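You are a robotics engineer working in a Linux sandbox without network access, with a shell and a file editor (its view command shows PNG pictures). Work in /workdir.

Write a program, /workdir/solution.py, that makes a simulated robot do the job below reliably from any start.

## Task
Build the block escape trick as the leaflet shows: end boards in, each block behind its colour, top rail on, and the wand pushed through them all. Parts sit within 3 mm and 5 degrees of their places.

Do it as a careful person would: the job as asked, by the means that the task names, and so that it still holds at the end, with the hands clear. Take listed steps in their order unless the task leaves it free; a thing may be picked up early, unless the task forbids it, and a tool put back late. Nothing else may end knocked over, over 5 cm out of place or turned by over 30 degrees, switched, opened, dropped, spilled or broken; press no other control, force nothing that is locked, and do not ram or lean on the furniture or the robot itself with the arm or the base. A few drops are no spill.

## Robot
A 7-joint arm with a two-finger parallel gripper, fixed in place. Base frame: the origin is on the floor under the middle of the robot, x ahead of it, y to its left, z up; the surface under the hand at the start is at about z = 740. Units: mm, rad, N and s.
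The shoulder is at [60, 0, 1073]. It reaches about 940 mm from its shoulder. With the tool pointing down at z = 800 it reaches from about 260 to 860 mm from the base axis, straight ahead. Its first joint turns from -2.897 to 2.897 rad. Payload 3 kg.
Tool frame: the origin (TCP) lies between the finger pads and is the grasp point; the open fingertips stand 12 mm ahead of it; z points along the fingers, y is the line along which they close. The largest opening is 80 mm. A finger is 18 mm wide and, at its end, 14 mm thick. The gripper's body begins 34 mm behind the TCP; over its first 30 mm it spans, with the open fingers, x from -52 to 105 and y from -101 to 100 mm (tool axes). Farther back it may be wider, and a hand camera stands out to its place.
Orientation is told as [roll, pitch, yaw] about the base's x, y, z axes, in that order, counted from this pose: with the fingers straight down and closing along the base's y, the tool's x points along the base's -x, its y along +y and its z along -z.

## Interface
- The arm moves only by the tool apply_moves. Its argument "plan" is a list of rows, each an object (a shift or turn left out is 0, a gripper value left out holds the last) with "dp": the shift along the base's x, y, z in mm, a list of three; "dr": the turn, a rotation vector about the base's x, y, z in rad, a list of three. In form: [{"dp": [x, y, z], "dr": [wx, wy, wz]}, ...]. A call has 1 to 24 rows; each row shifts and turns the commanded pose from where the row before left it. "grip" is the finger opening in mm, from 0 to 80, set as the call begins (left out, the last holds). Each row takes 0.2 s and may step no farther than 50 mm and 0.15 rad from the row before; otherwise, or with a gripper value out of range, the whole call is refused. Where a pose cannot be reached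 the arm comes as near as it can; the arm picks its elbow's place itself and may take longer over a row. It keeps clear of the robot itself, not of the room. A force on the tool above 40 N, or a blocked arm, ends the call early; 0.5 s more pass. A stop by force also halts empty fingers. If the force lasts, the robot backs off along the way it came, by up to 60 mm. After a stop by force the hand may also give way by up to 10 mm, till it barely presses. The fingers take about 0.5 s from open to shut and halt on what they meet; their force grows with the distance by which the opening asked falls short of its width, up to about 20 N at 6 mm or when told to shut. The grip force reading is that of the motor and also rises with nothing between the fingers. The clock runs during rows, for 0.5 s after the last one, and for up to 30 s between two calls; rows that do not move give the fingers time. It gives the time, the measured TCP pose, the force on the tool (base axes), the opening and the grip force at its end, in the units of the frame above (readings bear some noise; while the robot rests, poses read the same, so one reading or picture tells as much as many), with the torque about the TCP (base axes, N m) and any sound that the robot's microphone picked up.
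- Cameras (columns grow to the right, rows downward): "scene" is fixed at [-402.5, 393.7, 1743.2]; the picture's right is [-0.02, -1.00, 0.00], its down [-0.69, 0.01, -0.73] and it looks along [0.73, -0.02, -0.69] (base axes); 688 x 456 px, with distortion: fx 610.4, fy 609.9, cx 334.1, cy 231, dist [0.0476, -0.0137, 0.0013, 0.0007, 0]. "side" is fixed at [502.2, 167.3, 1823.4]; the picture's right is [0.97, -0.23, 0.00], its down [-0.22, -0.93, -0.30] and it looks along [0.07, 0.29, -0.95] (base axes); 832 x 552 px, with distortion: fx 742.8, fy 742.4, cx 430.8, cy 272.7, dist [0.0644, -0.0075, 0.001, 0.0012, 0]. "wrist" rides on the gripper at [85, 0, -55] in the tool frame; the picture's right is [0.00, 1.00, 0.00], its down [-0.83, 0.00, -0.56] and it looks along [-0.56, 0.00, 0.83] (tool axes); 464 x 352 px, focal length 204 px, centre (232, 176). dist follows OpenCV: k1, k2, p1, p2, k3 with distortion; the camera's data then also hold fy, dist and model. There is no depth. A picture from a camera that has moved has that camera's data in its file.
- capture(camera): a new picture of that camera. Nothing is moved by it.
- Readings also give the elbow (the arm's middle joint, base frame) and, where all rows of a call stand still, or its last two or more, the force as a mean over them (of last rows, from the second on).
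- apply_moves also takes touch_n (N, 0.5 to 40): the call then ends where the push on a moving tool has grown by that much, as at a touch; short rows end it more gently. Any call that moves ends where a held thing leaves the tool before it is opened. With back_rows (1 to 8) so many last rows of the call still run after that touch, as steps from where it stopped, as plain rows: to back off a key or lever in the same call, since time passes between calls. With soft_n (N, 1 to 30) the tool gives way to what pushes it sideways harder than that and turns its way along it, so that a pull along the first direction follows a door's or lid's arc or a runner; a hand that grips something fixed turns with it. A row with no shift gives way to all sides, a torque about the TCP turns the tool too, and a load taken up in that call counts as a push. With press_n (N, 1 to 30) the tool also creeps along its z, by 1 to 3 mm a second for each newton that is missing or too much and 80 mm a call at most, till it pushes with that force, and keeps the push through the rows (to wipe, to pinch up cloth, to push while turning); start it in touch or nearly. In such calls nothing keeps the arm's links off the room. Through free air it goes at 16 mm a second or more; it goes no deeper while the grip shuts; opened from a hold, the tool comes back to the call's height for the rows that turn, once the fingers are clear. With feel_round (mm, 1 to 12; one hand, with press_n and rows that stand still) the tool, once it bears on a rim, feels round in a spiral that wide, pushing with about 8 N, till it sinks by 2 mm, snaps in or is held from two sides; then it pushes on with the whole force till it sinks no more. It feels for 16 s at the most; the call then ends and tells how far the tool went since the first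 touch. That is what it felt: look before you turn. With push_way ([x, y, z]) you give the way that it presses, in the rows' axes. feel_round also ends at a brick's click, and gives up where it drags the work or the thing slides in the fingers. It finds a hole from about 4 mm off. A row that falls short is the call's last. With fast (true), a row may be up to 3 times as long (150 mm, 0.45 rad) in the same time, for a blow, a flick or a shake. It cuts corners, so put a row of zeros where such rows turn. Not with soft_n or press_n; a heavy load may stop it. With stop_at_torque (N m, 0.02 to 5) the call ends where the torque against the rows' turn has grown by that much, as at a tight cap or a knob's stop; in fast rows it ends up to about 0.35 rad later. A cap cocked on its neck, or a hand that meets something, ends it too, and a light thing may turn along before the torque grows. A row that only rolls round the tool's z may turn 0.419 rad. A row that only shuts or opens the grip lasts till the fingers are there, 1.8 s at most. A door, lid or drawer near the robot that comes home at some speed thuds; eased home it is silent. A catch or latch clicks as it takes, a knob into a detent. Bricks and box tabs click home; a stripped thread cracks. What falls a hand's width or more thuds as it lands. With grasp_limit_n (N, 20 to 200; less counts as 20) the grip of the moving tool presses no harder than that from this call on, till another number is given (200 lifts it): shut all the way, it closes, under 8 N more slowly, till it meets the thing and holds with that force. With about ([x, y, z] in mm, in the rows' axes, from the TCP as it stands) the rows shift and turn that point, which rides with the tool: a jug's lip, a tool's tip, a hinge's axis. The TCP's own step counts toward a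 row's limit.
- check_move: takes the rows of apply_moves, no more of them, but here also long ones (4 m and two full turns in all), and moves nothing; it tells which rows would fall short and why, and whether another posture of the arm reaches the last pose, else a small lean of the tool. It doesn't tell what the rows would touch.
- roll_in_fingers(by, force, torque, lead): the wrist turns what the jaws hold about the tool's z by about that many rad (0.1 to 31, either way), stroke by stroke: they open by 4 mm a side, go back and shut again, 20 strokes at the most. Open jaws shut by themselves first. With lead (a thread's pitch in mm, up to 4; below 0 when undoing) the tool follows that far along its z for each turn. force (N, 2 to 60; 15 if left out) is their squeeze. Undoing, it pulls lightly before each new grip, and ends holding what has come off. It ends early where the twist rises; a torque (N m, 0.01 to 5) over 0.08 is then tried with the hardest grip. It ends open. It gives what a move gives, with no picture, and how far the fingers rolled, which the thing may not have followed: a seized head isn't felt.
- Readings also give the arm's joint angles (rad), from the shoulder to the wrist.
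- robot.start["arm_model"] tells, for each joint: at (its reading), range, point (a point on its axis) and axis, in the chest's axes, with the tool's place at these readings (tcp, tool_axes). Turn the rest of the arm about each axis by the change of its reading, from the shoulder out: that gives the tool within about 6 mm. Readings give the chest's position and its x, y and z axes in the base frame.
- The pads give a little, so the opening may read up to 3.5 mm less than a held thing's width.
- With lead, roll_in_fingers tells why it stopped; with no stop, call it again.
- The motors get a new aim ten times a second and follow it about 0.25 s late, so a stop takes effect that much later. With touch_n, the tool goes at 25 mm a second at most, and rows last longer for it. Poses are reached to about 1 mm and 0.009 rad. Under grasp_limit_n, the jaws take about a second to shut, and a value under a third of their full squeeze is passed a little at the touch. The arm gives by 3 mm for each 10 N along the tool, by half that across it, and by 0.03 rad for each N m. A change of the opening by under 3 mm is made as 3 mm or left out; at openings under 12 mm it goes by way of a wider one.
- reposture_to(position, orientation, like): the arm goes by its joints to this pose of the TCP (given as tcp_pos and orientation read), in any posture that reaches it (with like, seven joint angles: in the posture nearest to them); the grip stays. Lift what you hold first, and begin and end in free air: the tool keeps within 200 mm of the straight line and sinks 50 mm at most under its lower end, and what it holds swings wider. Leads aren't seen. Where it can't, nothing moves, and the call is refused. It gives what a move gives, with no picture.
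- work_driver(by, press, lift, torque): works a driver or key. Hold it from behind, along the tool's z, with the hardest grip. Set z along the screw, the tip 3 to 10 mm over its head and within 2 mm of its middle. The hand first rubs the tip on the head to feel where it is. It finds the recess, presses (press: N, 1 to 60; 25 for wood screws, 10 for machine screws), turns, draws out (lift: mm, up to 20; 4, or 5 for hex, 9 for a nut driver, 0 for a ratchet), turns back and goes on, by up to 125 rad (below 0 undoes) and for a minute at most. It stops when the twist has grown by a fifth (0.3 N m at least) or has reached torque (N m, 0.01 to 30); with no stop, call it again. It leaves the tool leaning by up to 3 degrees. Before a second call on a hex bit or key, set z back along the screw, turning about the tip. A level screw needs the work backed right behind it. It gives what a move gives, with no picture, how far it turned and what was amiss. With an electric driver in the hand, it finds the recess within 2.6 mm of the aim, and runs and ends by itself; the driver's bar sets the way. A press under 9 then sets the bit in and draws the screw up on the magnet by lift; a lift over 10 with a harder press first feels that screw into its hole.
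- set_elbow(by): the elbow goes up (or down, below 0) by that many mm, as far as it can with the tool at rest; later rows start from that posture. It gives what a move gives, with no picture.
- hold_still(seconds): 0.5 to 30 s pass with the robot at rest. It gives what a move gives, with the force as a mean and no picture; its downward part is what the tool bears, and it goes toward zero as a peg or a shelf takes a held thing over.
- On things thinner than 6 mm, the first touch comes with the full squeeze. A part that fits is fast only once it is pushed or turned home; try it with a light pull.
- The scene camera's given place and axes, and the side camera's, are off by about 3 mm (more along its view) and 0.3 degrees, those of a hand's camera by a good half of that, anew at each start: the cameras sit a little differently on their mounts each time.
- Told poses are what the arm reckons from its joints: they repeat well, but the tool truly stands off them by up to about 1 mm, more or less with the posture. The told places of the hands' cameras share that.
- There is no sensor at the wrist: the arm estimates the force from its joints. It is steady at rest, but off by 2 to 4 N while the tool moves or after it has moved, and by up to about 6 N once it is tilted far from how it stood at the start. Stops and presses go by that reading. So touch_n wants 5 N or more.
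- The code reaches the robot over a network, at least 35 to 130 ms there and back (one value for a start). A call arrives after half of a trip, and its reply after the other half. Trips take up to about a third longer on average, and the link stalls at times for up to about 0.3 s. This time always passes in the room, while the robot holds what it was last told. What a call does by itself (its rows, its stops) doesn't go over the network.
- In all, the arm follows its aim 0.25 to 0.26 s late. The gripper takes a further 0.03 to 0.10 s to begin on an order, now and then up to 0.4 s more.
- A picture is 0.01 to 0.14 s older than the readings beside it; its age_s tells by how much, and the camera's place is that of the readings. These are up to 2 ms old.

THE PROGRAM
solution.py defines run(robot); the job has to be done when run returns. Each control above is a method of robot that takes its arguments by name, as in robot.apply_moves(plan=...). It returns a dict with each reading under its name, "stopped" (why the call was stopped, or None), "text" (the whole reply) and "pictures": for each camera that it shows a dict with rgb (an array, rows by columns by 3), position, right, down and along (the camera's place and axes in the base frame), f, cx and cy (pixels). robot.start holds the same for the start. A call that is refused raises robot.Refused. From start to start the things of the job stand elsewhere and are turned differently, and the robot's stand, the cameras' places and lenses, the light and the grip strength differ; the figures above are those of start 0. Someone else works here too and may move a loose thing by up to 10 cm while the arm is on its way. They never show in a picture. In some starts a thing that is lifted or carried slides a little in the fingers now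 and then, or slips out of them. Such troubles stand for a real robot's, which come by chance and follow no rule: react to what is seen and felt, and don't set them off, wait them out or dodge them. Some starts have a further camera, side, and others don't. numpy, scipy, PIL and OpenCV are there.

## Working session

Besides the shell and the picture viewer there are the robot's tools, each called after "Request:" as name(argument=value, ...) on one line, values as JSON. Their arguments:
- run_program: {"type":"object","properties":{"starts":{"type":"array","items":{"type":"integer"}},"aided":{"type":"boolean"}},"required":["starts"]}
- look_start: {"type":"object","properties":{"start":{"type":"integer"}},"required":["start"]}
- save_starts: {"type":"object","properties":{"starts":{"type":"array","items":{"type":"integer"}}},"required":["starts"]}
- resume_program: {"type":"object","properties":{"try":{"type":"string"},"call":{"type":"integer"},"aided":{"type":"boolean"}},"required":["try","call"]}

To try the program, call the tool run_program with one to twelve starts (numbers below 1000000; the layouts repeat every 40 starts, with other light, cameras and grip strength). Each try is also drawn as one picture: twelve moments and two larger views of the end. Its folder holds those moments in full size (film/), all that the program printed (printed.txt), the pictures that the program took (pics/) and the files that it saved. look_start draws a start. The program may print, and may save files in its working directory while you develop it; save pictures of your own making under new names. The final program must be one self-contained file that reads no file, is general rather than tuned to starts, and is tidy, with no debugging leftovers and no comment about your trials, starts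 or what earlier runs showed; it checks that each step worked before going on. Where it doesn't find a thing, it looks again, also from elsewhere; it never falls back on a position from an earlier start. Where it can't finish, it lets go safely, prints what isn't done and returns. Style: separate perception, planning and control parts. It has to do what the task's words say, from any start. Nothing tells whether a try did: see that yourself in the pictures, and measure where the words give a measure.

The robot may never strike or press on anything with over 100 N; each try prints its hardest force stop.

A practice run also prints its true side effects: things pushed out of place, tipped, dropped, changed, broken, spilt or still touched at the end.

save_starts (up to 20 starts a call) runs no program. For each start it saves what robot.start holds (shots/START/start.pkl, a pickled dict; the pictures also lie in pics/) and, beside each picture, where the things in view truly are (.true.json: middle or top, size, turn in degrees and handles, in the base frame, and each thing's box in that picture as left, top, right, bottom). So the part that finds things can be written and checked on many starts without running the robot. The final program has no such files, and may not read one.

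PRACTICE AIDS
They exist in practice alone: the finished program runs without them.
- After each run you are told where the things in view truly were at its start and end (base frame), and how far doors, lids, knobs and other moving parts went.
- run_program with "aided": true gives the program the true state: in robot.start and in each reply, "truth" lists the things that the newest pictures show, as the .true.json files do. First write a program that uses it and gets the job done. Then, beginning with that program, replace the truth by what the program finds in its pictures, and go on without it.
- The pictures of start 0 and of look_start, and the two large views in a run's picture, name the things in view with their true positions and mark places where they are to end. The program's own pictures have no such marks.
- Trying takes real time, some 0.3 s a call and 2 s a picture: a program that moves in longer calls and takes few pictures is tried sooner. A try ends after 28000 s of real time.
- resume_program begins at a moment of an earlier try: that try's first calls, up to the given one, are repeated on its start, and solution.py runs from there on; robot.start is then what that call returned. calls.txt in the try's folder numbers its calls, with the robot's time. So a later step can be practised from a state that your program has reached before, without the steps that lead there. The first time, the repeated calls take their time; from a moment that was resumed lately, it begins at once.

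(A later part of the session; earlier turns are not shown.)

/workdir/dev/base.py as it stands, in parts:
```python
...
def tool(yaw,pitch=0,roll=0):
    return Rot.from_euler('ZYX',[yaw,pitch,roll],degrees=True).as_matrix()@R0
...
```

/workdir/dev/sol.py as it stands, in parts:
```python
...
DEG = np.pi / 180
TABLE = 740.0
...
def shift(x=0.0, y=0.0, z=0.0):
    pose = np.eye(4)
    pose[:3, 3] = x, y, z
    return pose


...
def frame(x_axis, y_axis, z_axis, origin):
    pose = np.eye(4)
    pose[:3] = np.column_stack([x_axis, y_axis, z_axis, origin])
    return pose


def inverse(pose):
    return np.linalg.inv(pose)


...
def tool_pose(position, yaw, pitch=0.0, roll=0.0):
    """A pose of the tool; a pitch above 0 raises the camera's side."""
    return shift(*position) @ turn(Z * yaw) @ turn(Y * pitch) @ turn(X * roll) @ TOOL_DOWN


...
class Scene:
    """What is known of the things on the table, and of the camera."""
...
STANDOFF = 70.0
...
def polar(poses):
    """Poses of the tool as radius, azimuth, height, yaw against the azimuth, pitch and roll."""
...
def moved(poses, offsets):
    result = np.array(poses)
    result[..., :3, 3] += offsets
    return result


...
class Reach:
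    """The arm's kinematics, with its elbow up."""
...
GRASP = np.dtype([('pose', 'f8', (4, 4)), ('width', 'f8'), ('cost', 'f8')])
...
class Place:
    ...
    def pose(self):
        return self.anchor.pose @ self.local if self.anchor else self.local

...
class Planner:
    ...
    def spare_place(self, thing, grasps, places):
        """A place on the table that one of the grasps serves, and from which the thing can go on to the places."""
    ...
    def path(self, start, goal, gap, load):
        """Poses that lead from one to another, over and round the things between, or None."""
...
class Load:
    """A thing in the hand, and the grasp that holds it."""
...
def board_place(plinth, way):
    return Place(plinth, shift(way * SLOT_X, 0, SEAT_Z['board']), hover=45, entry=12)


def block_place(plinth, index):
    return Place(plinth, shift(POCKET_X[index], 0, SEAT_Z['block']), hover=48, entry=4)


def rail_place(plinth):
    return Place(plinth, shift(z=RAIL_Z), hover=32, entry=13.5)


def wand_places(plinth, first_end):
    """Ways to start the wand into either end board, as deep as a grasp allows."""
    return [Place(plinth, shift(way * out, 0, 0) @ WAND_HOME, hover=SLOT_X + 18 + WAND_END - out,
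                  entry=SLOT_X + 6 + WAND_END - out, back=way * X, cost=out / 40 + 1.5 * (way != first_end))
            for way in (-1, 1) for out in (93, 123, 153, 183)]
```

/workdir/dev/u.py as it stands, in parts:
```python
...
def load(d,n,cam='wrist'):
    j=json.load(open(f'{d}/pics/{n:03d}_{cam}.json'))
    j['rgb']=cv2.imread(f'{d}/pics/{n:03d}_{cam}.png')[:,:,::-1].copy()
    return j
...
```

```bash
cd /workdir && cat src/25_scene.py src/30_planning.py
```

```text
def rating(shape, pose, views, blockers):
    """The gain of one pose, and its gain for each sample in sight."""
    gain, sight = rate(shape, pose[None], views, 0.5, blockers=blockers)
    return gain[0], gain[0] / max(sight[0], 15)


def workplace(step):
    """Places on a grid over all that lies ahead of the robot."""
    places = disc(np.zeros(2), 1050, step)
    return places[(np.linalg.norm(places, axis=1) > 400) & (np.abs(np.arctan2(*places.T[::-1]) - 0.5) < 1.5)]


class Thing:
    def __init__(self, name, shape):
        self.name, self.shape = name, shape
        self.pose = None
        self.views = []
        self.seat = None


class Scene:
    """What is known of the things on the table, and of the camera."""

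    def __init__(self):
        self.plinth = Thing('plinth', PLINTH)
        self.block_tray, self.wand_tray = Thing('block tray', BLOCK_TRAY), Thing('wand tray', WAND_TRAY)
        self.basket, self.leaflet = Thing('basket', BASKET), Thing('leaflet', LEAFLET)
        self.boards = [Thing('end board', BOARD) for _ in range(2)]
        self.blocks = {colour: Thing(colour + ' block', shape) for colour, shape in BLOCKS.items()}
        self.rail, self.wand = Thing('top rail', RAIL), Thing('wand', WAND)
        self.furniture = [self.plinth, self.block_tray, self.wand_tray, self.basket, self.leaflet]
        self.parts = [*self.blocks.values(), *self.boards, self.rail, self.wand]
        self.mount, self.cast = np.eye(4), 1.0
        self.overview = []

    def solids(self, *without):
        things = [t for t in self.furniture + self.parts if t.pose is not None and t not in without]
        return sum((t.shape.solids.at(t.pose) for t in things), Boxes())

    def blockers(self, thing):
        return self.solids(thing, self.block_tray, self.wand_tray).grown(-0.3)

    def take_overview(self, views):
        self.overview, self.cast = views, colour_cast(views)
        for view in views:
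            view.cast = self.cast

    def calibrate(self, views):
        """Finds how the camera truly sits on the hand, from views of the plinth from several sides."""
        fit = Fit(PLINTH, self.plinth.pose, views + self.overview, slack((10, 10, 1), (0.2, 0.2, 3)), blur=5,
                  mount=slack([2.5] * 3, [0.2] * 3))
        fit = Fit(PLINTH, fit.pose, views, slack((5, 5, 1), (0.1, 0.1, 1)), mount=slack([1] * 3, [0.1] * 3))
        self.mount = inverse(views[0].told) @ views[0].pose
        for view in self.overview:
            view.pose = view.told @ self.mount
        self.plinth.pose, self.plinth.views = fit.pose, views
        return fit.match > 0.4

    def polish(self, thing, pose, views, blockers):
        """Fits a thing that is near this pose, level if it looks so; returns the gain, the rating and the pose."""
        shape = thing.shape
        best = Fit(shape, pose, views, RESTING, blockers, blur=2.5).pose
        gain = rating(shape, best, views, blockers)[0]
        if thing in self.parts:
            askew = Fit(shape, best, views, ASKEW, blockers, blur=4).pose
            if rating(shape, askew, views, blockers)[0] > gain + 0.12 * abs(gain) + 3:
                best = askew
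        rated = [(*rating(shape, best @ other, views, blockers), best @ other) for other in shape.lookalikes]
        return max(rated, key=lambda r: r[0])

    def adopt(self, thing, poses, views):
        """Takes the best of these poses for the thing's, if the views bear it out."""
        blockers = self.blockers(thing)
        _, quality, pose = max((self.polish(thing, pose, views, blockers) for pose in poses), key=lambda r: r[0])
        if quality < thing.shape.least:
            return False
        thing.pose, thing.views = pose, list(views)
        return True

    def locate(self, thing, views, centre=None, radius=140):
        """Searches the views for a thing, round a centre or everywhere."""
        shape = thing.shape
        places = workplace(shape.step) if centre is None else disc(centre, radius, shape.step)
        poses = resting_poses(shape, places, 1.4 * shape.step, shape.rests)
        ground = None
        if thing is self.leaflet:
            poses = poses[(unit(poses[:, :2, 3]) * poses[:, :2, 1]).sum(1) > 0.5]
        elif thing in self.parts:
            ground = Ground(self.solids(thing))
            ground.settle(shape, poses)
        return self.adopt(thing, search(shape, poses, shape.step, views, ground=ground)[:3], views)

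    def nearby(self, shape, pose, views, blockers, axes=np.eye(3), step=3.0):
        """The best pose within a few steps of this one, in the plane of the first two axes."""
        moves = np.array(list(itertools.product((0, -1, 1, -2, 2, -3, 3), repeat=3))) * step
        angles = moves[:, 2] / shape.radius * 0.7
        poses = spun(pose[None], moves[:, :2] @ axes[:, :2].T, angles, axes[:, 2])[0]
        return search(shape, poses, step, views, count=8, axes=axes, blockers=blockers)[0]

    def track(self, thing, view):
        """Finds a thing again in a new view, if it still is about where it was."""
        before, earlier = thing.pose, thing.views[-2:]
        found = self.nearby(thing.shape, before, [view], self.blockers(thing))
        if not self.adopt(thing, [before, found], [view]):
            return False
        if earlier and np.linalg.norm(thing.pose[:3, 3] - before[:3, 3]) < 3:
            self.adopt(thing, [thing.pose], earlier + [view])
        return True

    def track_plinth(self, view):
        """Fits the plinth as this view shows it, which takes up the arm's small errors in that posture."""
        blockers = self.blockers(self.plinth)
        fit = Fit(PLINTH, self.plinth.pose, [view], slack((1, 1, 0.7), (0.1, 0.1, 0.15)), blockers)
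        if fit.match < 0.45 or apart(fit.pose, self.plinth.pose)[0] > 2.5:
            return False
        self.move_plinth(fit.pose)
        return True

    def move_plinth(self, pose):
        """Sets the plinth's pose; what stands on it goes along."""
        change = pose @ inverse(self.plinth.pose)
        for part in self.parts:
            if part.seat is not None:
                part.pose = change @ part.pose
        self.plinth.pose = pose

    def track_held(self, thing, view):
        """Finds how a thing sits between the fingers, where it may have slid or swung."""
        shape, axes, blockers = thing.shape, view.tool[:3, :3], self.blockers(thing)
        slid = self.nearby(shape, thing.pose, [view], blockers, axes[:, [2, 0, 1]], step=4.0)
        firm = Fit(shape, thing.pose, [view], slack((1, 0.3, 0.7), (0.5, 0.7, 0.2), axes), blockers).pose
        loose = Fit(shape, slid, [view], slack((3, 0.5, 3), (5, 4, 0.5), axes), blockers, blur=3).pose
        (gain, quality), (loose_gain, loose_quality) = (rating(shape, p, [view], blockers) for p in (firm, loose))
        if loose_gain > gain + 0.08 * abs(gain) + 1:
            firm, quality = loose, loose_quality
        if quality < 0.7 * shape.least:
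            return False
        thing.pose = firm
        return True

    def dot_colours(self):
        """The colours of the plinth's dots, from one end to the other."""
        dots = carry(self.plinth.pose, [(x, DOT_Y, PLINTH_TOP) for x in POCKET_X])
        votes = sum(np.array([pick(view.evidence(colour, 1), view.project(dots), cv2.BORDER_CONSTANT)[:, 0]
                              for colour in BLOCKS]) for view in self.plinth.views)
        order = max(itertools.permutations(range(6)), key=lambda rows: votes[rows, range(6)].sum())
        return [list(BLOCKS)[row] for row in order]

    def bare_table(self, places, radius):
        """Which of the places have bare table all round them in the overview."""
        points = np.insert(places[:, None] + disc(np.zeros(2), radius, radius / 2), 2, TABLE, axis=2)
        seen = sum(pick(view.evidence('oak', 3), view.project(points), cv2.BORDER_CONSTANT) for view in self.overview)
        return (seen[..., 0] > 0.4 * np.maximum(seen[..., 1], 0.5)).all(1)
# ======================================================================================
# Planning
# ======================================================================================

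SHOULDER = np.array([60.0, 0.0])
ROOM = Boxes.spanning((-1500, 1500, -1500, 1500, TABLE - 100, TABLE), (-65, 185, -125, 125, TABLE, 1200))
STANDOFF = 70.0
RELEASE = 9.0


def polar(poses):
    """Poses of the tool as radius, azimuth, height, yaw against the azimuth, pitch and roll."""
    out = poses[..., :2, 3] - SHOULDER
    azimuth = np.arctan2(out[..., 1], out[..., 0])
    yaw, pitch, roll = Rotation.from_matrix((poses @ TOOL_DOWN)[..., :3, :3]).as_euler('ZYX').T
    twist = wrap(yaw - azimuth - 45 * DEG) + 45 * DEG
    return np.stack([np.linalg.norm(out, axis=-1), azimuth, poses[..., 2, 3], twist, pitch, roll], -1)


def from_polar(rows):
    return np.array([tool_pose([*(SHOULDER + radius * np.array([np.cos(azimuth), np.sin(azimuth)])), z],
                               azimuth + twist, pitch, roll) for radius, azimuth, z, twist, pitch, roll in rows])


def moved(poses, offsets):
    result = np.array(poses)
    result[..., :3, 3] += offsets
    return result


def lean(tools):
    return np.arccos(np.clip(-tools[..., 2, 2], -1, 1))


class Reach:
    """The arm's kinematics, with its elbow up."""

    def __init__(self, model, chest, home):
        self.points, self.axes = carry(chest, model['point']), unit(np.array(model['axis']) @ chest[:3, :3].T)
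        self.home, self.at = home, np.array(model['at'])
        self.low, self.high = np.array(model['range']).T
        self.low[3], self.low[5] = 0.72, 0.1

    def forward(self, angles):
        poses = np.tile(np.eye(4), (len(angles), 1, 1))
        axes, points = [], []
        for axis, point, change in zip(self.axes, self.points, (angles - self.at).T):
            axes.append(poses[:, :3, :3] @ axis)
            points.append(poses[:, :3, :3] @ point + poses[:, :3, 3])
            link = np.tile(np.eye(4), (len(angles), 1, 1))
            link[:, :3, :3] = Rotation.from_rotvec(np.outer(change, axis)).as_matrix()
            link[:, :3, 3] = point - link[:, :3, :3] @ point
            poses = poses @ link
        poses = poses @ self.home
        return poses, np.concatenate([np.cross(axes, poses[:, :3, 3] - points) / 300, axes], 2).transpose(1, 2, 0)

    def margin(self, goals):
        """How far the joints stay from their limits at these poses; below 0 where one is out of reach."""
        change = polar(goals) - polar(self.home)
        angles = np.tile([self.at[0], 0.3, 0, 1.9, 0, 0.9, self.at[6]], (len(goals), 1))
        angles[:, 0] += change[:, 1]
        angles[:, 6] -= change[:, 3]
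        for _ in range(14):
            poses, jacobian = self.forward(angles)
            jacobian[:, :, 2] = 0
            turns = Rotation.from_matrix(goals[:, :3, :3] @ poses[:, :3, :3].transpose(0, 2, 1)).as_rotvec()
            miss = np.hstack([(goals - poses)[:, :3, 3] / 300, turns])
            across = jacobian.transpose(0, 2, 1)
            step = (across @ np.linalg.solve(jacobian @ across + 1e-3 * np.eye(6), miss[..., None]))[..., 0]
            angles += step / np.maximum(1, 2 * np.abs(step).max(1, keepdims=True))
            angles[:, 3] = np.maximum(angles[:, 3], 0.6)
        margin = np.minimum(angles - self.low, self.high - angles).min(1)
        return np.where(np.linalg.norm(miss, axis=1) < 0.005, margin, -1.0)


GRASP = np.dtype([('pose', 'f8', (4, 4)), ('width', 'f8'), ('cost', 'f8')])


def pinches(axis, width, point, depths, cost=0.0, pitches=(0, 10, 20, 35, 45), roll=0.0):
    """Poses of the tool in a part's frame that close along an axis; depths tell how far the TCP stays back."""
    square = np.roll(axis, 1)
    angles = sorted({(quarter + way * pitch) % 360 for quarter in (0, 90, 180, 270) for pitch in pitches for way in (-1, 1)})
    found = []
    for angle, way, (depth, extra) in itertools.product(angles, (-1, 1), depths.items()):
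        ahead = turn(axis * angle * DEG)[:3, :3] @ square
        pose = frame(np.cross(way * axis, ahead), way * axis, ahead, point) @ turn(X * roll * DEG) @ shift(z=-depth)
        found.append((pose, width, cost + extra))
    return np.array(found, GRASP)


def clear_of(shape, grasps):
    grasps = np.concatenate(grasps)
    return grasps[HAND_BODY.clearance(grasps['pose'], shape.solids) > 5]


def block_grasps(shape):
    depths = {6: 0.0, 9: 0.6, 3: 0.6}
    return clear_of(shape, [pinches(axis, CUBE, 0 * X, depths, cost) for axis, cost in ((X, 1.5), (Y, 0), (Z, 0))])


def board_grasps():
    return clear_of(BOARD, [pinches(X, 12, 7 * Z, {2: 0.0, 6: 0.5}), pinches(Y, 44, 3 * Z, {3: 1.0, 8: 1.3})])


def rail_grasps():
    """The rail is best held near its middle, with the camera over a mortise; a rolled grasp adds reach."""
    groups = []
    for x, roll in itertools.product((0, -30, 30, -55, 55, -66, 66, -106, 106, -120, 120), (0, -5, 5, -10, 10, -15, 15)):
        depths = {4: 0.0, 6.5: 0.5}
        group = pinches(Y, 38 + 0.15 * abs(roll), x * X, depths, 0.4 * abs(roll) + 2 * bool(roll), (0, 10, 20), roll)
        towards = x * np.sign(group['pose'][:, 0, 0])
        group['cost'] += (abs(x) / 75) ** 3 + 1.5 * (towards < 45)
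        groups.append(group[np.abs(group['pose'][:, 2, 2]) > 0.8])
    return clear_of(RAIL, groups)


def wand_grasps():
    groups = [pinches(Y, 12, x * X, {4: 0.0}, (abs(x) / 80) ** 2, (0, 10, 20)) for x in (0, -30, 30, -60, 60, -110, 110)]
    grasps = np.concatenate([group[group['pose'][:, 2, 2] < -0.8] for group in groups])
    rolled = [grasps.copy() for _ in range(7)]
    for group, roll in zip(rolled, range(-30, 31, 10)):
        group['pose'] = turn(X * roll * DEG) @ group['pose']
    return clear_of(WAND, rolled)


GRASPS = {BOARD: board_grasps(), RAIL: rail_grasps(), WAND: wand_grasps(),
          **{shape: block_grasps(shape) for shape in BLOCKS.values()}}


class Place:
    """Where a part is to be let go: its pose in an anchor's frame, and the straight way in from a hover."""

    def __init__(self, anchor, local, hover, entry, back=Z, cost=0.0):
        self.anchor, self.local, self.hover, self.entry, self.cost = anchor, local, hover, entry, cost
        self.local_back = back

    @property
    def pose(self):
        return self.anchor.pose @ self.local if self.anchor else self.local

    @property
    def back(self):
        return self.anchor.pose[:3, :3] @ self.local_back if self.anchor else self.local_back


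class Planner:
    def __init__(self, scene, reach):
        self.scene, self.reach = scene, reach

    def obstacles(self, *without):
        """The room and the things in it; those that are only roughly known are taken as larger."""
        rough = (self.scene.basket, self.scene.leaflet)
        bulky = sum((t.shape.solids.at(t.pose).grown(5) for t in rough if t.pose is not None), ROOM)
        return bulky + self.scene.solids(*rough, *without)

    def strain(self, stops, gaps, obstacles):
        """How awkward each row of tool poses is for the hand and the arm; infinite where it cannot be done."""
        rows, count = stops.shape[:2]
        gaps = np.broadcast_to(gaps, rows)
        cost = 2.5 * lean(stops[:, 0]) + 3 * lean(stops[:, 0]) ** 2
        cost[lean(stops[:, 0]) > 57 * DEG] = np.inf

        def charge(chosen, measure, least, ample, price):
            chosen = chosen & np.isfinite(cost)
            if chosen.any():
                room = measure(stops[chosen].reshape(-1, 4, 4)).reshape(-1, count).min(1)
                cost[chosen] += np.where(room < least, np.inf, price * np.maximum(ample - room, 0) / (ample - least))

        for gap in np.unique(gaps):
            charge(gaps == gap, lambda poses: fingers(gap).clearance(poses, obstacles, 4.0), 0.7, 4, 1.2)
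        charge(True, lambda poses: HAND_BODY.clearance(poses, obstacles, 10.0), 3.5, 10, 1.2)
        charge(True, self.reach.margin, 0, 0.2, 1.0)
        return cost

    def picking(self, thing, pose, grasps):
        """The cost of each grasp on a thing that lies at a pose, and the best opening for it."""
        tools = pose @ grasps['pose']
        stops = np.stack([tools @ shift(z=-back) for back in (0, 25, STANDOFF)] + [moved(tools, 45 * Z)], 1)
        obstacles = self.obstacles(thing)
        gaps = grasps['width'] + np.array([[14], [9], [6]])
        costs = np.array([self.strain(stops, gap, obstacles) + extra for gap, extra in zip(gaps, (0, 0.3, 0.8))])
        return costs.min(0) + grasps['cost'], gaps[costs.argmin(0), np.arange(len(grasps))]

    def placing(self, thing, places, grasps):
        """For each grasp: the least cost of letting the thing go at one of the places, which, and the tool's pose."""
        obstacles, symmetries = self.obstacles(thing), np.array(thing.shape.symmetries)
        best, which, goals = np.full(len(grasps), np.inf), np.zeros(len(grasps), int), np.zeros((len(grasps), 4, 4))
        for index, place in enumerate(places):
            if thing.shape.solids.clearance(moved(place.pose, place.back * place.hover), obstacles)[0] < 3:
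                continue
            tools = place.pose @ symmetries[:, None] @ grasps['pose']
            way, grasp = np.nonzero(lean(tools) < (31 if thing.shape is WAND else 57) * DEG)
            tools = tools[way, grasp]
            stops = np.stack([moved(tools, place.back * place.hover * share) for share in (0, 0.5, 1)]
                             + [tools @ shift(z=-STANDOFF)], 1)
            cost = self.strain(stops, grasps['width'][grasp] + RELEASE, obstacles) + place.cost
            for k in np.argsort(-cost):
                if cost[k] < best[grasp[k]]:
                    best[grasp[k]], which[grasp[k]], goals[grasp[k]] = cost[k], index, tools[k]
        return best, which, goals

    def good_grasps(self, thing, hand):
        """The grasps that can be made now, the easiest first, with their costs and openings."""
        grasps = GRASPS[thing.shape]
        grasps = grasps[lean(thing.pose @ grasps['pose']) < 57 * DEG]
        cost, gaps = self.picking(thing, thing.pose, grasps)
        change = np.abs(polar(thing.pose @ grasps['pose'] @ shift(z=-STANDOFF)) - polar(hand))
        cost += 0.1 * change[:, 3] + 0.4 * (change @ (1, 600, 1, 100, 100, 100) > 20)
        order = np.argsort(cost)[:min(np.isfinite(cost).sum(), 120)]
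        return grasps[order], cost[order], gaps[order]

    def grasp(self, thing, places, hand, direct_only=False):
        """The grasp and the opening by which to take a thing to one of the places, or first to a spare place."""
        grasps, cost, gaps = self.good_grasps(thing, hand)
        if not len(grasps):
            return None
        cost = cost + self.placing(thing, places, grasps)[0]
        if np.isfinite(cost.min()):
            return grasps[cost.argmin()], gaps[cost.argmin()]
        spare = None if direct_only else self.spare_place(thing, grasps, places)
        return spare and (grasps[spare[1]], gaps[spare[1]])

    def spare_places(self, thing):
        """Ways to set a thing down on bare table, the nearest first."""
        shape = thing.shape
        spots_ = workplace(45)
        spots_ = spots_[np.abs(np.linalg.norm(spots_ - SHOULDER, axis=1) - 520) < 150]
        spots_ = spots_[self.scene.bare_table(spots_, 50)]
        poses = resting_poses(shape, spots_, shape.radius / 4, shape.rests)
        corners = poses[:, None, :2, 3] + shape.solids.corners()[[0, 7]] @ poses[:, :2, :3].transpose(0, 2, 1)
        poses = poses[self.scene.bare_table(corners.reshape(-1, 2), 25).reshape(-1, 2).all(1)]
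        room = shape.solids.clearance(poses, self.scene.solids(thing), 60.0)
        cost = np.linalg.norm(poses[:, :2, 3] - thing.pose[:2, 3], axis=1) - 6 * room
        return poses[[k for k in np.argsort(cost) if room[k] > 25]]

    def spare_place(self, thing, grasps, places):
        """A place on the table that one of the grasps serves, and from which the thing can go on to the places."""
        onward = GRASPS[thing.shape]
        if places:
            cost = self.placing(thing, places, onward)[0] + onward['cost']
            onward = onward[np.argsort(cost)[:min(np.isfinite(cost).sum(), 60)]]
        poses = self.spare_places(thing)
        poses = poses[(lean(poses[:, None] @ onward['pose']) < 57 * DEG).any(1)]
        found = []
        for pose in poses[:80]:
            place = Place(None, pose, hover=45, entry=0)
            cost = self.placing(thing, [place], grasps)[0] + grasps['cost'] + 0.02 * np.arange(len(grasps))
            if np.isfinite(cost.min()):
                again = self.picking(thing, pose, onward)[0].min() if places else 0
                if np.isfinite(again):
                    found.append((cost.min() + again, place, cost.argmin()))
            if len(found) == 8:
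                break
        return min(found, key=lambda f: f[0])[1:] if found else None

    def place(self, thing, held, places):
        """Where to let go of a thing that is held by that grasp, and the tool's pose there."""
        cost, which, goals = self.placing(thing, places, held[None])
        return (places[which[0]], goals[0]) if np.isfinite(cost[0]) else None

    def viewpoint(self, target, distance, yaw, slant, load):
        """A pose from which the camera sees the target well, about from that distance, side and slant."""
        options = np.array(list(itertools.product(np.arange(-170, 181, 10) * DEG, (-10, 0, 12, 25), (1, 1.3, 1.7, 2.3))))
        towards = np.array([-np.sin(25 * DEG), 0, np.cos(25 * DEG)])
        tools = np.array([tool_pose(target, yaw + side, pitch * DEG)
                          @ shift(*(-CAMERA_MOUNT[:3, 3] - towards * distance * scale)) for side, pitch, scale in options])
        cost = np.abs(options[:, 0]) + 2 * np.abs((25 - options[:, 1]) * DEG - slant) + 2 * options[:, 2]
        obstacles = self.obstacles(load and load.thing)
        tall = self.scene.solids(*self.scene.parts, self.scene.plinth, self.scene.block_tray, self.scene.wand_tray)
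        cost += 3 * tall.hide((tools @ CAMERA_MOUNT)[:, :3, 3], np.asarray(target, float))
        fine = (body(MAX_GAP, load).clearance(tools, obstacles) > 20) & (self.reach.margin(tools) > 0.05)
        return tools[fine][cost[fine].argmin()] if fine.any() else None

    def path(self, start, goal, gap, load):
        """Poses that lead from one to another, over and round the things between, or None."""
        a, b = polar(start), polar(goal)
        routes = [[a, b]]
        for rise, cap in itertools.product((0, 40, 90, 160, 240), (np.inf, 640, 500)):
            top = max(a[2], b[2]) + rise
            routes.append([a, *([min(end[0], cap), end[1], top, *end[3:]] for end in (a, b)), b])
        obstacles, hand = self.obstacles(load and load.thing), body(gap, load)
        least = min(6, hand.clearance([start, goal], obstacles).min() - 1)
        rated = []
        for route in routes:
            rows = [a]
            for p, q in zip(np.array(route), np.array(route[1:])):
                run = np.linalg.norm((q - p)[:3] * (1, max(p[0], q[0]), 1))
                spin = np.linalg.norm([(q - p)[1] + (q - p)[3], *(q - p)[4:]])
                rows += list(np.linspace(p, q, int(np.ceil(max(run / 36, spin / 0.13))) + 1)[1:])
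            poses = from_polar(rows)
            room = hand.clearance(poses, obstacles, 28.0)
            if room.min() > least:
                rated.append((len(poses) + 6 * (((28 - room) / 14) ** 2).sum(), poses))
        for _, poses in sorted(rated, key=lambda r: r[0]):
            if len(poses) < 3 or self.reach.margin(poses[1:-1]).min() > -0.05:
                return poses[1:]
        return None


class Load:
    """A thing in the hand, and the grasp that holds it."""

    def __init__(self, thing, grasp):
        self.thing, self.grasp = thing, grasp.copy()


def body(gap, load):
    """The hand and what it holds, in the tool frame."""
    hand = HAND_BODY + fingers(gap)
    return hand + load.thing.shape.solids.at(inverse(load.grasp['pose'])) if load else hand


# The places of the parts on the plinth.
SEAT_Z = {'block': PLINTH_TOP + 12, 'board': PLINTH_TOP + 16.5}
RAIL_Z = SEAT_Z['board'] + SHOULDER_Z + 6
WAND_HOME = shift(z=SEAT_Z['block'])


def board_place(plinth, way):
    return Place(plinth, shift(way * SLOT_X, 0, SEAT_Z['board']), hover=45, entry=12)


def block_place(plinth, index):
    return Place(plinth, shift(POCKET_X[index], 0, SEAT_Z['block']), hover=48, entry=4)


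def rail_place(plinth):
    return Place(plinth, shift(z=RAIL_Z), hover=32, entry=13.5)


def wand_places(plinth, first_end):
    """Ways to start the wand into either end board, as deep as a grasp allows."""
    return [Place(plinth, shift(way * out, 0, 0) @ WAND_HOME, hover=SLOT_X + 18 + WAND_END - out,
                  entry=SLOT_X + 6 + WAND_END - out, back=way * X, cost=out / 40 + 1.5 * (way != first_end))
            for way in (-1, 1) for out in (93, 123, 153, 183)]
```

```bash
cd /workdir && cat build.sh dev/vis.py dev/collect.py dev/base.py
```

```text
#!/bin/bash
cd /workdir
python3 - "$@" <<'P'
import sys, glob
parts=[open(f).read().strip('\n') for f in sorted(glob.glob('src/*.py'))]
open('dev/sol.py','w').write('\n\n\n'.join(parts)+'\n')
parts+=[open(f).read().strip('\n') for f in sys.argv[1:]]
open('solution.py','w').write('\n\n\n'.join(parts)+'\n')
P
python3 -m py_compile solution.py
import sys; sys.path.insert(0,'/workdir/dev')
import json, pickle, glob, re
from sol import *
def old(d,n,gap=80,mount=np.eye(4)):
    j=json.load(open(f'{d}/pics/{n:03d}_wrist.json')); j['rgb']=cv2.imread(f'{d}/pics/{n:03d}_wrist.png')[:,:,::-1].copy()
    cam=frame(j['right'],j['down'],j['along'],j['position']); tool=cam@inverse(CAMERA_MOUNT)
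    return View(j,tool,gap,mount)
def tpose(t): return upright(*t['centre'],t['yaw']*DEG)
def image(v,gain=1.3,k=4):
    im=np.clip(v.light**(1/2.2)*255*gain,0,255).astype(np.uint8)[:,:,::-1]
    return cv2.resize(im,None,fx=k,fy=k,interpolation=cv2.INTER_CUBIC)
def overlay(v,shape,pose,im=None,k=4,gain=1.3,col=(0,255,255),blockers=Boxes()):
    if im is None: im=image(v,gain,k)
    c=Contour(shape,pose,v,blockers,2)
    for p in c.pixels: cv2.circle(im,tuple(np.round(((p+0.5)*k-0.5)*16).astype(int).tolist()),16,col,-1,cv2.LINE_AA,4)
    return im,c
def crop(v,shape,pose,size=400,gain=1.3,blockers=Boxes(),text=''):
    px=v.project(shape.solids.at(pose).corners()); px=np.clip(px,0,v.size); lo,hi=px.min(0),px.max(0)
    m=(lo+hi)/2; h=max((hi-lo).max()/2*1.25,12); k=size/(2*h)
    M=np.array([[k,0,size/2-k*m[0]],[0,k,size/2-k*m[1]]])
    im=cv2.warpAffine(np.clip(v.light**(1/2.2)*255*gain,0,255).astype(np.uint8)[:,:,::-1].copy(),M,(size,size),flags=cv2.INTER_CUBIC)
    c=Contour(shape,pose,v,blockers,2)
    for p in c.pixels: cv2.circle(im,tuple(np.round((M@[*p,1])*16).astype(int).tolist()),20,(0,255,255),-1,cv2.LINE_AA,4)
    cv2.putText(im,text,(3,14),0,0.5,(255,255,255),1)
    return im
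def sheet(ims,cols,out='/workdir/v/m.png'):
    ims=list(ims)
    while len(ims)%cols: ims.append(ims[0]*0)
    cv2.imwrite(out,np.vstack([np.hstack(ims[r:r+cols]) for r in range(0,len(ims),cols)]))
np.set_printoptions(precision=2,suppress=True,linewidth=170)
def dataset(which=None):
    for f in sorted(glob.glob('/workdir/runs/008_*/log.pkl')):
        s=int(re.search(r'start(\d+)',f).group(1))
        if which and s not in which: continue
        d=pickle.load(open(f,'rb')); T={}
        for l in d['log']:
            for k,t in enumerate(l['truth']):
                n=t['name']
                if 'yaw' not in t: continue
                if n=='end board': n+=str(k%2)
                T[n]=tpose(t)
        yield s,[(l['tag'],View(l['pic'],l['tool'],l['gap'],np.eye(4))) for l in d['log'] if l['cam']=='wrist'],T
def truth(T,n):
    P=T[n].copy()
    if 'tray' in n or 'basket' in n or 'leaflet' in n: P[2,3]=TABLE
    if 'leaflet' in n: P=P@shift(y=-96.5)
    return P
SH={'weighted plinth':PLINTH,'block tray':BLOCK_TRAY,'wand tray':WAND_TRAY,'washing basket':BASKET,'block escape leaflet':LEAFLET,'end board0':BOARD,'end board1':BOARD,'top rail':RAIL,'black wand':WAND,**{c+' block':s for c,s in BLOCKS.items()}}
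def solids(T,names):
    b=Boxes()
    for n in names: b=b+SH[n].solids.at(truth(T,n))
    return b
import pickle
SH=np.array([60.,0,1073])
def meas(r): return tool_pose(r['tcp_pos'],*r['orientation'][::-1])
def run(robot):
    st={'aim':meas(robot.start)}; log=[]
    def go(poses):
        rows=[]
        for P in poses:
            d,w=difference(st['aim'],P); n=int(max(np.linalg.norm(d)/48,np.linalg.norm(w)/0.145))+1
            rows+=[{'dp':(d/n).tolist(),'dr':(w/n).tolist()}]*n; st['aim']=P
        while rows:
            r=robot.apply_moves(plan=rows[:24]); rows=rows[24:]
            if r['stopped'] or 'out of reach' in r['text']:
                print('SHORT',r['stopped'],[l for l in r['text'].split('\n') if 'reach' in l]); st['aim']=meas(r); break
        st['r']=r
    def snap(tag,cam='wrist'):
        c=robot.capture(camera=cam); log.append(dict(tag=tag,cam=cam,pic=c['pictures'][cam],truth=c['truth'],tool=meas(st['r']),gap=st['r']['finger_gap']))
    def campose(p,yaw,pitch):
        T=tool_pose([0,0,0],yaw,pitch); T[:3,3]=np.array(p)-(T@CAMERA_MOUNT)[:3,3]; return T
    s=robot.start['pictures']['scene']; c=s['position']+s['along']*(TABLE-s['position'][2])/s['along'][2]
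    az0=np.arctan2(c[1],c[0])
    a=st['aim'].copy(); a[2,3]=1075; go([a])
    azs=np.arctan2(a[1,3],a[0,3])
    first=True
    for k in (-1.5,-0.5,0.5,1.5):
        az=az0+(k*27+8)*DEG
        P=campose([650*np.cos(az),650*np.sin(az),1170],az+90*DEG,CAMERA_TILT)
        if first: go([tool_pose([500*np.cos((az+azs)/2),500*np.sin((az+azs)/2),1075],(az+90*DEG)/2)]); first=False
        go([P]); snap('survey')
    snap('survey','scene')
    T={}
    for l in log+[robot.start]:
        for t in l['truth']: T.setdefault(t['name'],t)
    for name,h in (('green block',210),('end board',150),('yellow block',130),('weighted plinth',170),('black wand',190)):
        p=np.array(T[name]['centre']); az=np.arctan2(p[1],p[0]); r=min(np.hypot(*p[:2])-45,690)
        P=campose([r*np.cos(az),r*np.sin(az),p[2]+h],az,8*DEG)
        up=st['aim'].copy(); up[2,3]=max(up[2,3],950); hi=P.copy(); hi[2,3]=max(P[2,3],950)
        go([up,hi,P]); snap(name)
    snap('end','scene')
    pickle.dump(dict(log=log,start=robot.start),open('log.pkl','wb'))
import numpy as np, pickle, os
from scipy.spatial.transform import Rotation as Rot
R0=np.diag([-1.,1,-1])
def tool(yaw,pitch=0,roll=0):
    return Rot.from_euler('ZYX',[yaw,pitch,roll],degrees=True).as_matrix()@R0
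class A:
    def __init__(s,robot):
        s.r=robot; s.last=robot.start; s.sync()
    def meas(s): return np.array(s.last['tcp_pos']), Rot.from_euler('xyz',s.last['orientation']).as_matrix()@R0
    def sync(s): s.p,s.R=s.meas()
    def go(s,p,R=None,step=45,tail=0,say=True,**k):
        R=s.R if R is None else R
        p=np.array(p,float); d=p-s.p; w=Rot.from_matrix(R@s.R.T).as_rotvec()
        n=int(max(np.linalg.norm(d)/step,np.linalg.norm(w)/0.14))+1
        rows=[{'dp':(d/n).tolist(),'dr':(w/n).tolist()}]*n+[{'dp':[0,0,0]}]*tail
        s.p=p; s.R=R
        while rows:
            s.last=s.r.apply_moves(plan=rows[:24],**k); rows=rows[24:]
            if s.last['stopped'] or 'out of reach' in s.last['text']:
                if not s.last['stopped']: print('   SHORT',[l for l in s.last['text'].split('\n') if 'reach' in l])
                s.sync(); break
        m,M=s.meas()
        if say: print('go',np.round(p,1),'err',np.round(m-p,1),np.round(Rot.from_matrix(M@R.T).as_rotvec(),3),s.last['stopped'],s.last['force'],s.last['finger_gap'],s.last['grip_force'],s.last['clock'])
    def grip(s,g,n=3,**k):
        s.last=s.r.apply_moves(plan=[{'dp':[0,0,0]}]*n,grip=g,**k); print('grip',g,s.last['finger_gap'],s.last['grip_force'],s.last['force'],s.last['stopped'],s.last['clock'])
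```

View /workdir/start0/pics/000_scene.png

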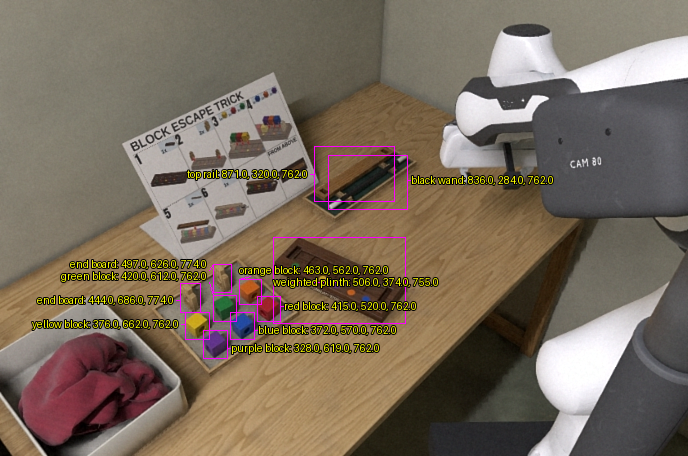

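View /workdir/start0/pics/000_side.png

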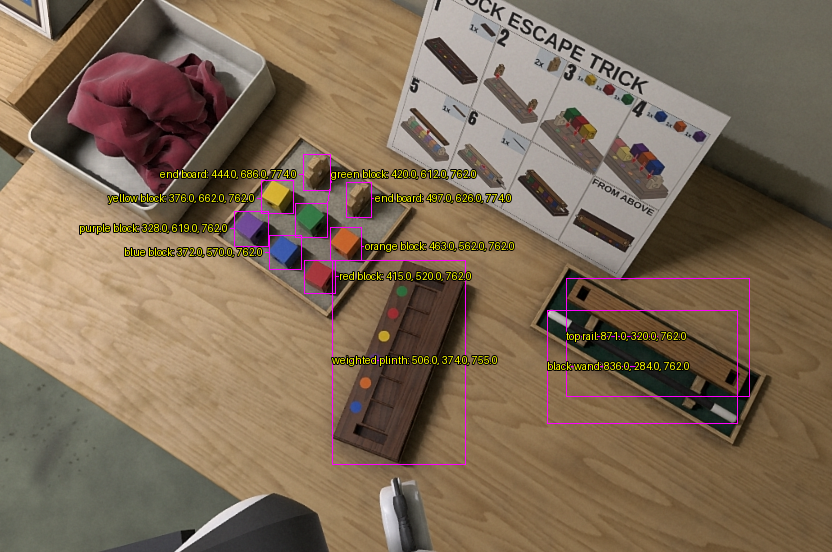

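```bash
cd /workdir && cat > dev/plantest.py <<'E'
from vis import *
import time
L=pickle.load(open('/workdir/dev/layouts.pkl','rb'))
def make(s):
    T,st=L[s]; sc=Scene()
    m={'weighted plinth':sc.plinth,'block tray':sc.block_tray,'wand tray':sc.wand_tray,'washing basket':sc.basket,'block escape leaflet':sc.leaflet,'end board0':sc.boards[0],'end board1':sc.boards[1],'top rail':sc.rail,'black wand':sc.wand,**{c+' block':t for c,t in sc.blocks.items()}}
    for n,t in m.items():
        if n in T: t.pose=T[n].copy()
    home=tool_pose(st['tcp_pos'],*st['orientation'][::-1])
    chest=frame(*st['chest_axes'],st['chest_position']) if 'chest_axes' in st else None
    return sc,st,home
if __name__=='__main__':
    sc,st,home=make(0); print({k:v for k,v in st.items() if k not in('text',)}); print(L[0][0].keys()); print({k:v[:3,3] for k,v in L[0][0].items()})
E
./build.sh && python3 dev/plantest.py
```

```text
{'stopped': None, 'clock': 0.0, 'tcp_pos': [476.6, 91.6, 1050.9], 'orientation': [0.0, 0.0, 0.0], 'force': [0.0, 0.0, 0.0], 'moment': [0.0, 0.0, 0.0], 'finger_gap': 80.0, 'grip_force': 0.1, 'joint angles': [0.211, -0.342, 0.003, 2.491, 0.002, 0.993, 0.215], 'elbow': [32.0, -6.0, 1398.1], 'chest position': [-0.0, -0.0, 1073.0], 'chest axes': [[1.0, 0.0, 0.0], [0.0, 1.0, 0.0], [0.0, 0.0, 1.0]], 'arm_model': {'at': [0.21188, -0.34243, 0.00436, 2.49058, 0.00157, 0.99274, 0.2145], 'range': [[-2.86234, 2.86234], [-1.72788, 1.72788], [-2.86234, 2.86234], [0.10472, 3.03687], [-2.86234, 2.86234], [-0.57596, 3.12414], [-3.64774, 2.07694]], 'point': [[60.0, 0.0, 0.0], [60.0, 0.0, 0.0], [-43.7, -22.3, 297.7], [32.2, -5.6, 325.4], [390.5, 72.8, 184.8], [390.5, 72.8, 184.8], [476.5, 91.5, 77.9]], 'axis': [[0.0, 0.0, 1.0], [-0.2103, 0.9776, 0.0], [-0.3282, -0.0706, 0.942], [-0.2142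, 0.9768, -0.0014], [0.8185, 0.1787, -0.5459], [-0.2134, 0.977, -0.0001], [0.0005, 0.0, -1.0]], 'slides': [False, False, False, False, False, False, False], 'tcp': [476.6, 91.5, -22.1], 'tool_axes': [[-1.0, -0.0006, -0.0005], [-0.0006, 1.0, 0.0], [0.0005, 0.0, -1.0]]}}
dict_keys(['weighted plinth', 'green block', 'red block', 'yellow block', 'purple block', 'orange block', 'blue block', 'end board1', 'end board0', 'top rail', 'black wand', 'wand tray', 'block tray', 'washing basket', 'block escape leaflet'])
{'weighted plinth': array([506., 374., 755.]), 'green block': array([420., 612., 762.]), 'red block': array([415., 520., 762.]), 'yellow block': array([376., 662., 762.]), 'purple block': array([328., 619., 762.]), 'orange block': array([463., 562., 762.]), 'blue block': array([372., 570., 762.]), 'end board1': array([444., 686., 774.]), 'end board0': array([497., 626., 774.]), 'top rail': array([871., 320., 762.]), 'black wand': array([836., 284., 762.]), 'wand tray': array([855.8, 303.8, 740. ]), 'block tray': array([420.69, 612.7 , 740.  ]), 'washing basket': array([215.91, 824.09, 740.  ]), 'block escape leaflet': array([708.49, 564.46, 741.36])}
```

```bash
cd /workdir && python3 - <<'E'
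import re
s=open('dev/plantest.py').read()
s=s[:s.index("    chest=")]
s+='''    chest=frame(*st['chest axes'],st['chest position'])
    sc.leaflet.pose[2,3]=TABLE
    sc.bare_table=lambda places,radius: np.ones(len(places),bool)
    return sc,Planner(sc,Reach(st['arm_model'],chest,home)),home
def desc(T):
    p=polar(T); return 'r%.0f tw%.0f p%.0f ro%.0f'%(p[0],p[3]/DEG,p[4]/DEG,p[5]/DEG)
ORDER=['green','red','yellow','purple','orange','blue']
def sim(s,verbose=True):
    sc,pl,hand=make(s); out=[]
    steps=[(sc.boards[0],[board_place(sc.plinth,w) for w in(-1,1)]),(sc.boards[1],[board_place(sc.plinth,w) for w in(-1,1)])]
    steps+=[(t,[block_place(sc.plinth,ORDER.index(c))]) for c,t in sc.blocks.items()]
    steps+=[(sc.rail,[rail_place(sc.plinth)]),(sc.wand,wand_places(sc.plinth,1))]
    for t,places in steps:
      for k in range(3):
        t0=time.process_time()
        g=pl.grasp(t,places,hand)
        if g is None: out.append(f'  {t.name}: NO GRASP'); t.pose=places[0].pose; break
        grasp,gap=g; tool=t.pose@grasp['pose']
        p1=pl.path(hand,tool@shift(z=-STANDOFF),gap,None)
        pp=pl.place(t,grasp,places); spare=pp is None
        if spare:
            pp=pl.place(t,grasp,[pl.spare_place(t,grasp[None],places)[0]])
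        place,goal=pp
        load=Load(t,grasp)
        p2=pl.path(moved(tool,45*Z),moved(goal,place.back*place.hover),grasp['width'],load)
        t.pose=goal@inverse(grasp['pose']); hand=goal@shift(z=-STANDOFF)
        out.append(f"  {t.name:13s} {'SPARE' if spare else ''} w{grasp['width']:.0f} gap{gap:.0f} at{grasp['pose'][:3,3].round()} pick {desc(tool)} place {desc(goal)} paths {None if p1 is None else len(p1)} {None if p2 is None else len(p2)} t={time.process_time()-t0:.1f}")
        if not spare: break
    return out
if __name__=='__main__':
    for s in map(int,sys.argv[1:]):
        print(s); print('\\n'.join(sim(s)))
'''
open('dev/plantest.py','w').write(s)
E
python3 dev/plantest.py 0 5
```

```text
0
  end board      w12 gap26 at[0. 0. 9.] pick r763 tw-14 p0 ro0 place r696 tw-77 p0 ro-0 paths 20 12 t=0.2
  end board      w12 gap26 at[0. 0. 9.] pick r786 tw-20 p0 ro0 place r470 tw-70 p0 ro-0 paths 11 14 t=0.2
  yellow block   w32 gap46 at[-0.  0.  6.] pick r734 tw-17 p0 ro0 place r599 tw16 p0 ro-0 paths 13 11 t=0.2
  red block      w32 gap46 at[-0.  0.  6.] pick r630 tw81 p0 ro0 place r634 tw15 p0 ro-0 paths 11 15 t=0.2
  green block    w32 gap46 at[-0.  0.  6.] pick r710 tw66 p0 ro0 place r669 tw14 p0 ro-0 paths 10 14 t=0.2
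  blue block     w32 gap46 at[-0.  0.  6.] pick r650 tw-20 p0 ro-0 place r496 tw19 p0 ro0 paths 7 10 t=0.2
  orange block   w32 gap46 at[-0.  0.  6.] pick r692 tw-13 p0 ro-0 place r530 tw18 p0 ro0 paths 8 11 t=0.2
  purple block   w32 gap46 at[-0.  0.  6.] pick r675 tw64 p0 ro-0 place r565 tw17 p0 ro-0 paths 11 15 t=0.2
  top rail: NO GRASP
  wand           w12 gap18 at[-60.  -1.   4.] pick r802 tw-69 p-0 ro10 place r410 tw23 p-0 ro10 paths 14 15 t=0.8
5
  end board      w12 gap26 at[0. 0. 9.] pick r724 tw-30 p0 ro0 place r485 tw189 p0 ro0 paths 17 25 t=0.3
  end board      w44 gap58 at[-0.  0.  6.] pick r768 tw54 p0 ro0 place r507 tw71 p0 ro0 paths 17 10 t=0.2
  yellow block   w32 gap46 at[0. 0. 6.] pick r730 tw56 p-0 ro0 place r481 tw-3 p-0 ro-0 paths 9 15 t=0.2
  red block      w32 gap46 at[-0.  0.  6.] pick r599 tw62 p0 ro0 place r480 tw-89 p0 ro0 paths 14 29 t=0.3
  green block    w32 gap46 at[-0.  0.  6.] pick r677 tw-71 p0 ro-0 place r482 tw-85 p0 ro0 paths 13 18 t=0.2
  blue block     w32 gap46 at[-0.  0.  6.] pick r639 tw-39 p-0 ro0 place r499 tw74 p0 ro0 paths 14 17 t=0.3
  orange block   w32 gap46 at[-0.  0.  6.] pick r653 tw149 p0 ro0 place r490 tw-102 p0 ro0 paths 13 40 t=0.3
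  purple block   w32 gap46 at[-0.  0.  6.] pick r682 tw46 p0 ro0 place r484 tw-98 p0 ro0 paths 25 28 t=0.3
  top rail       w38 gap52 at[55.  0.  6.] pick r721 tw109 p0 ro0 place r490 tw-102 p0 ro0 paths 25 31 t=1.1
  wand           w12 gap26 at[60.  1.  4.] pick r676 tw-69 p0 ro-10 place r519 tw68 p0 ro0 paths 13 None t=3.3
```

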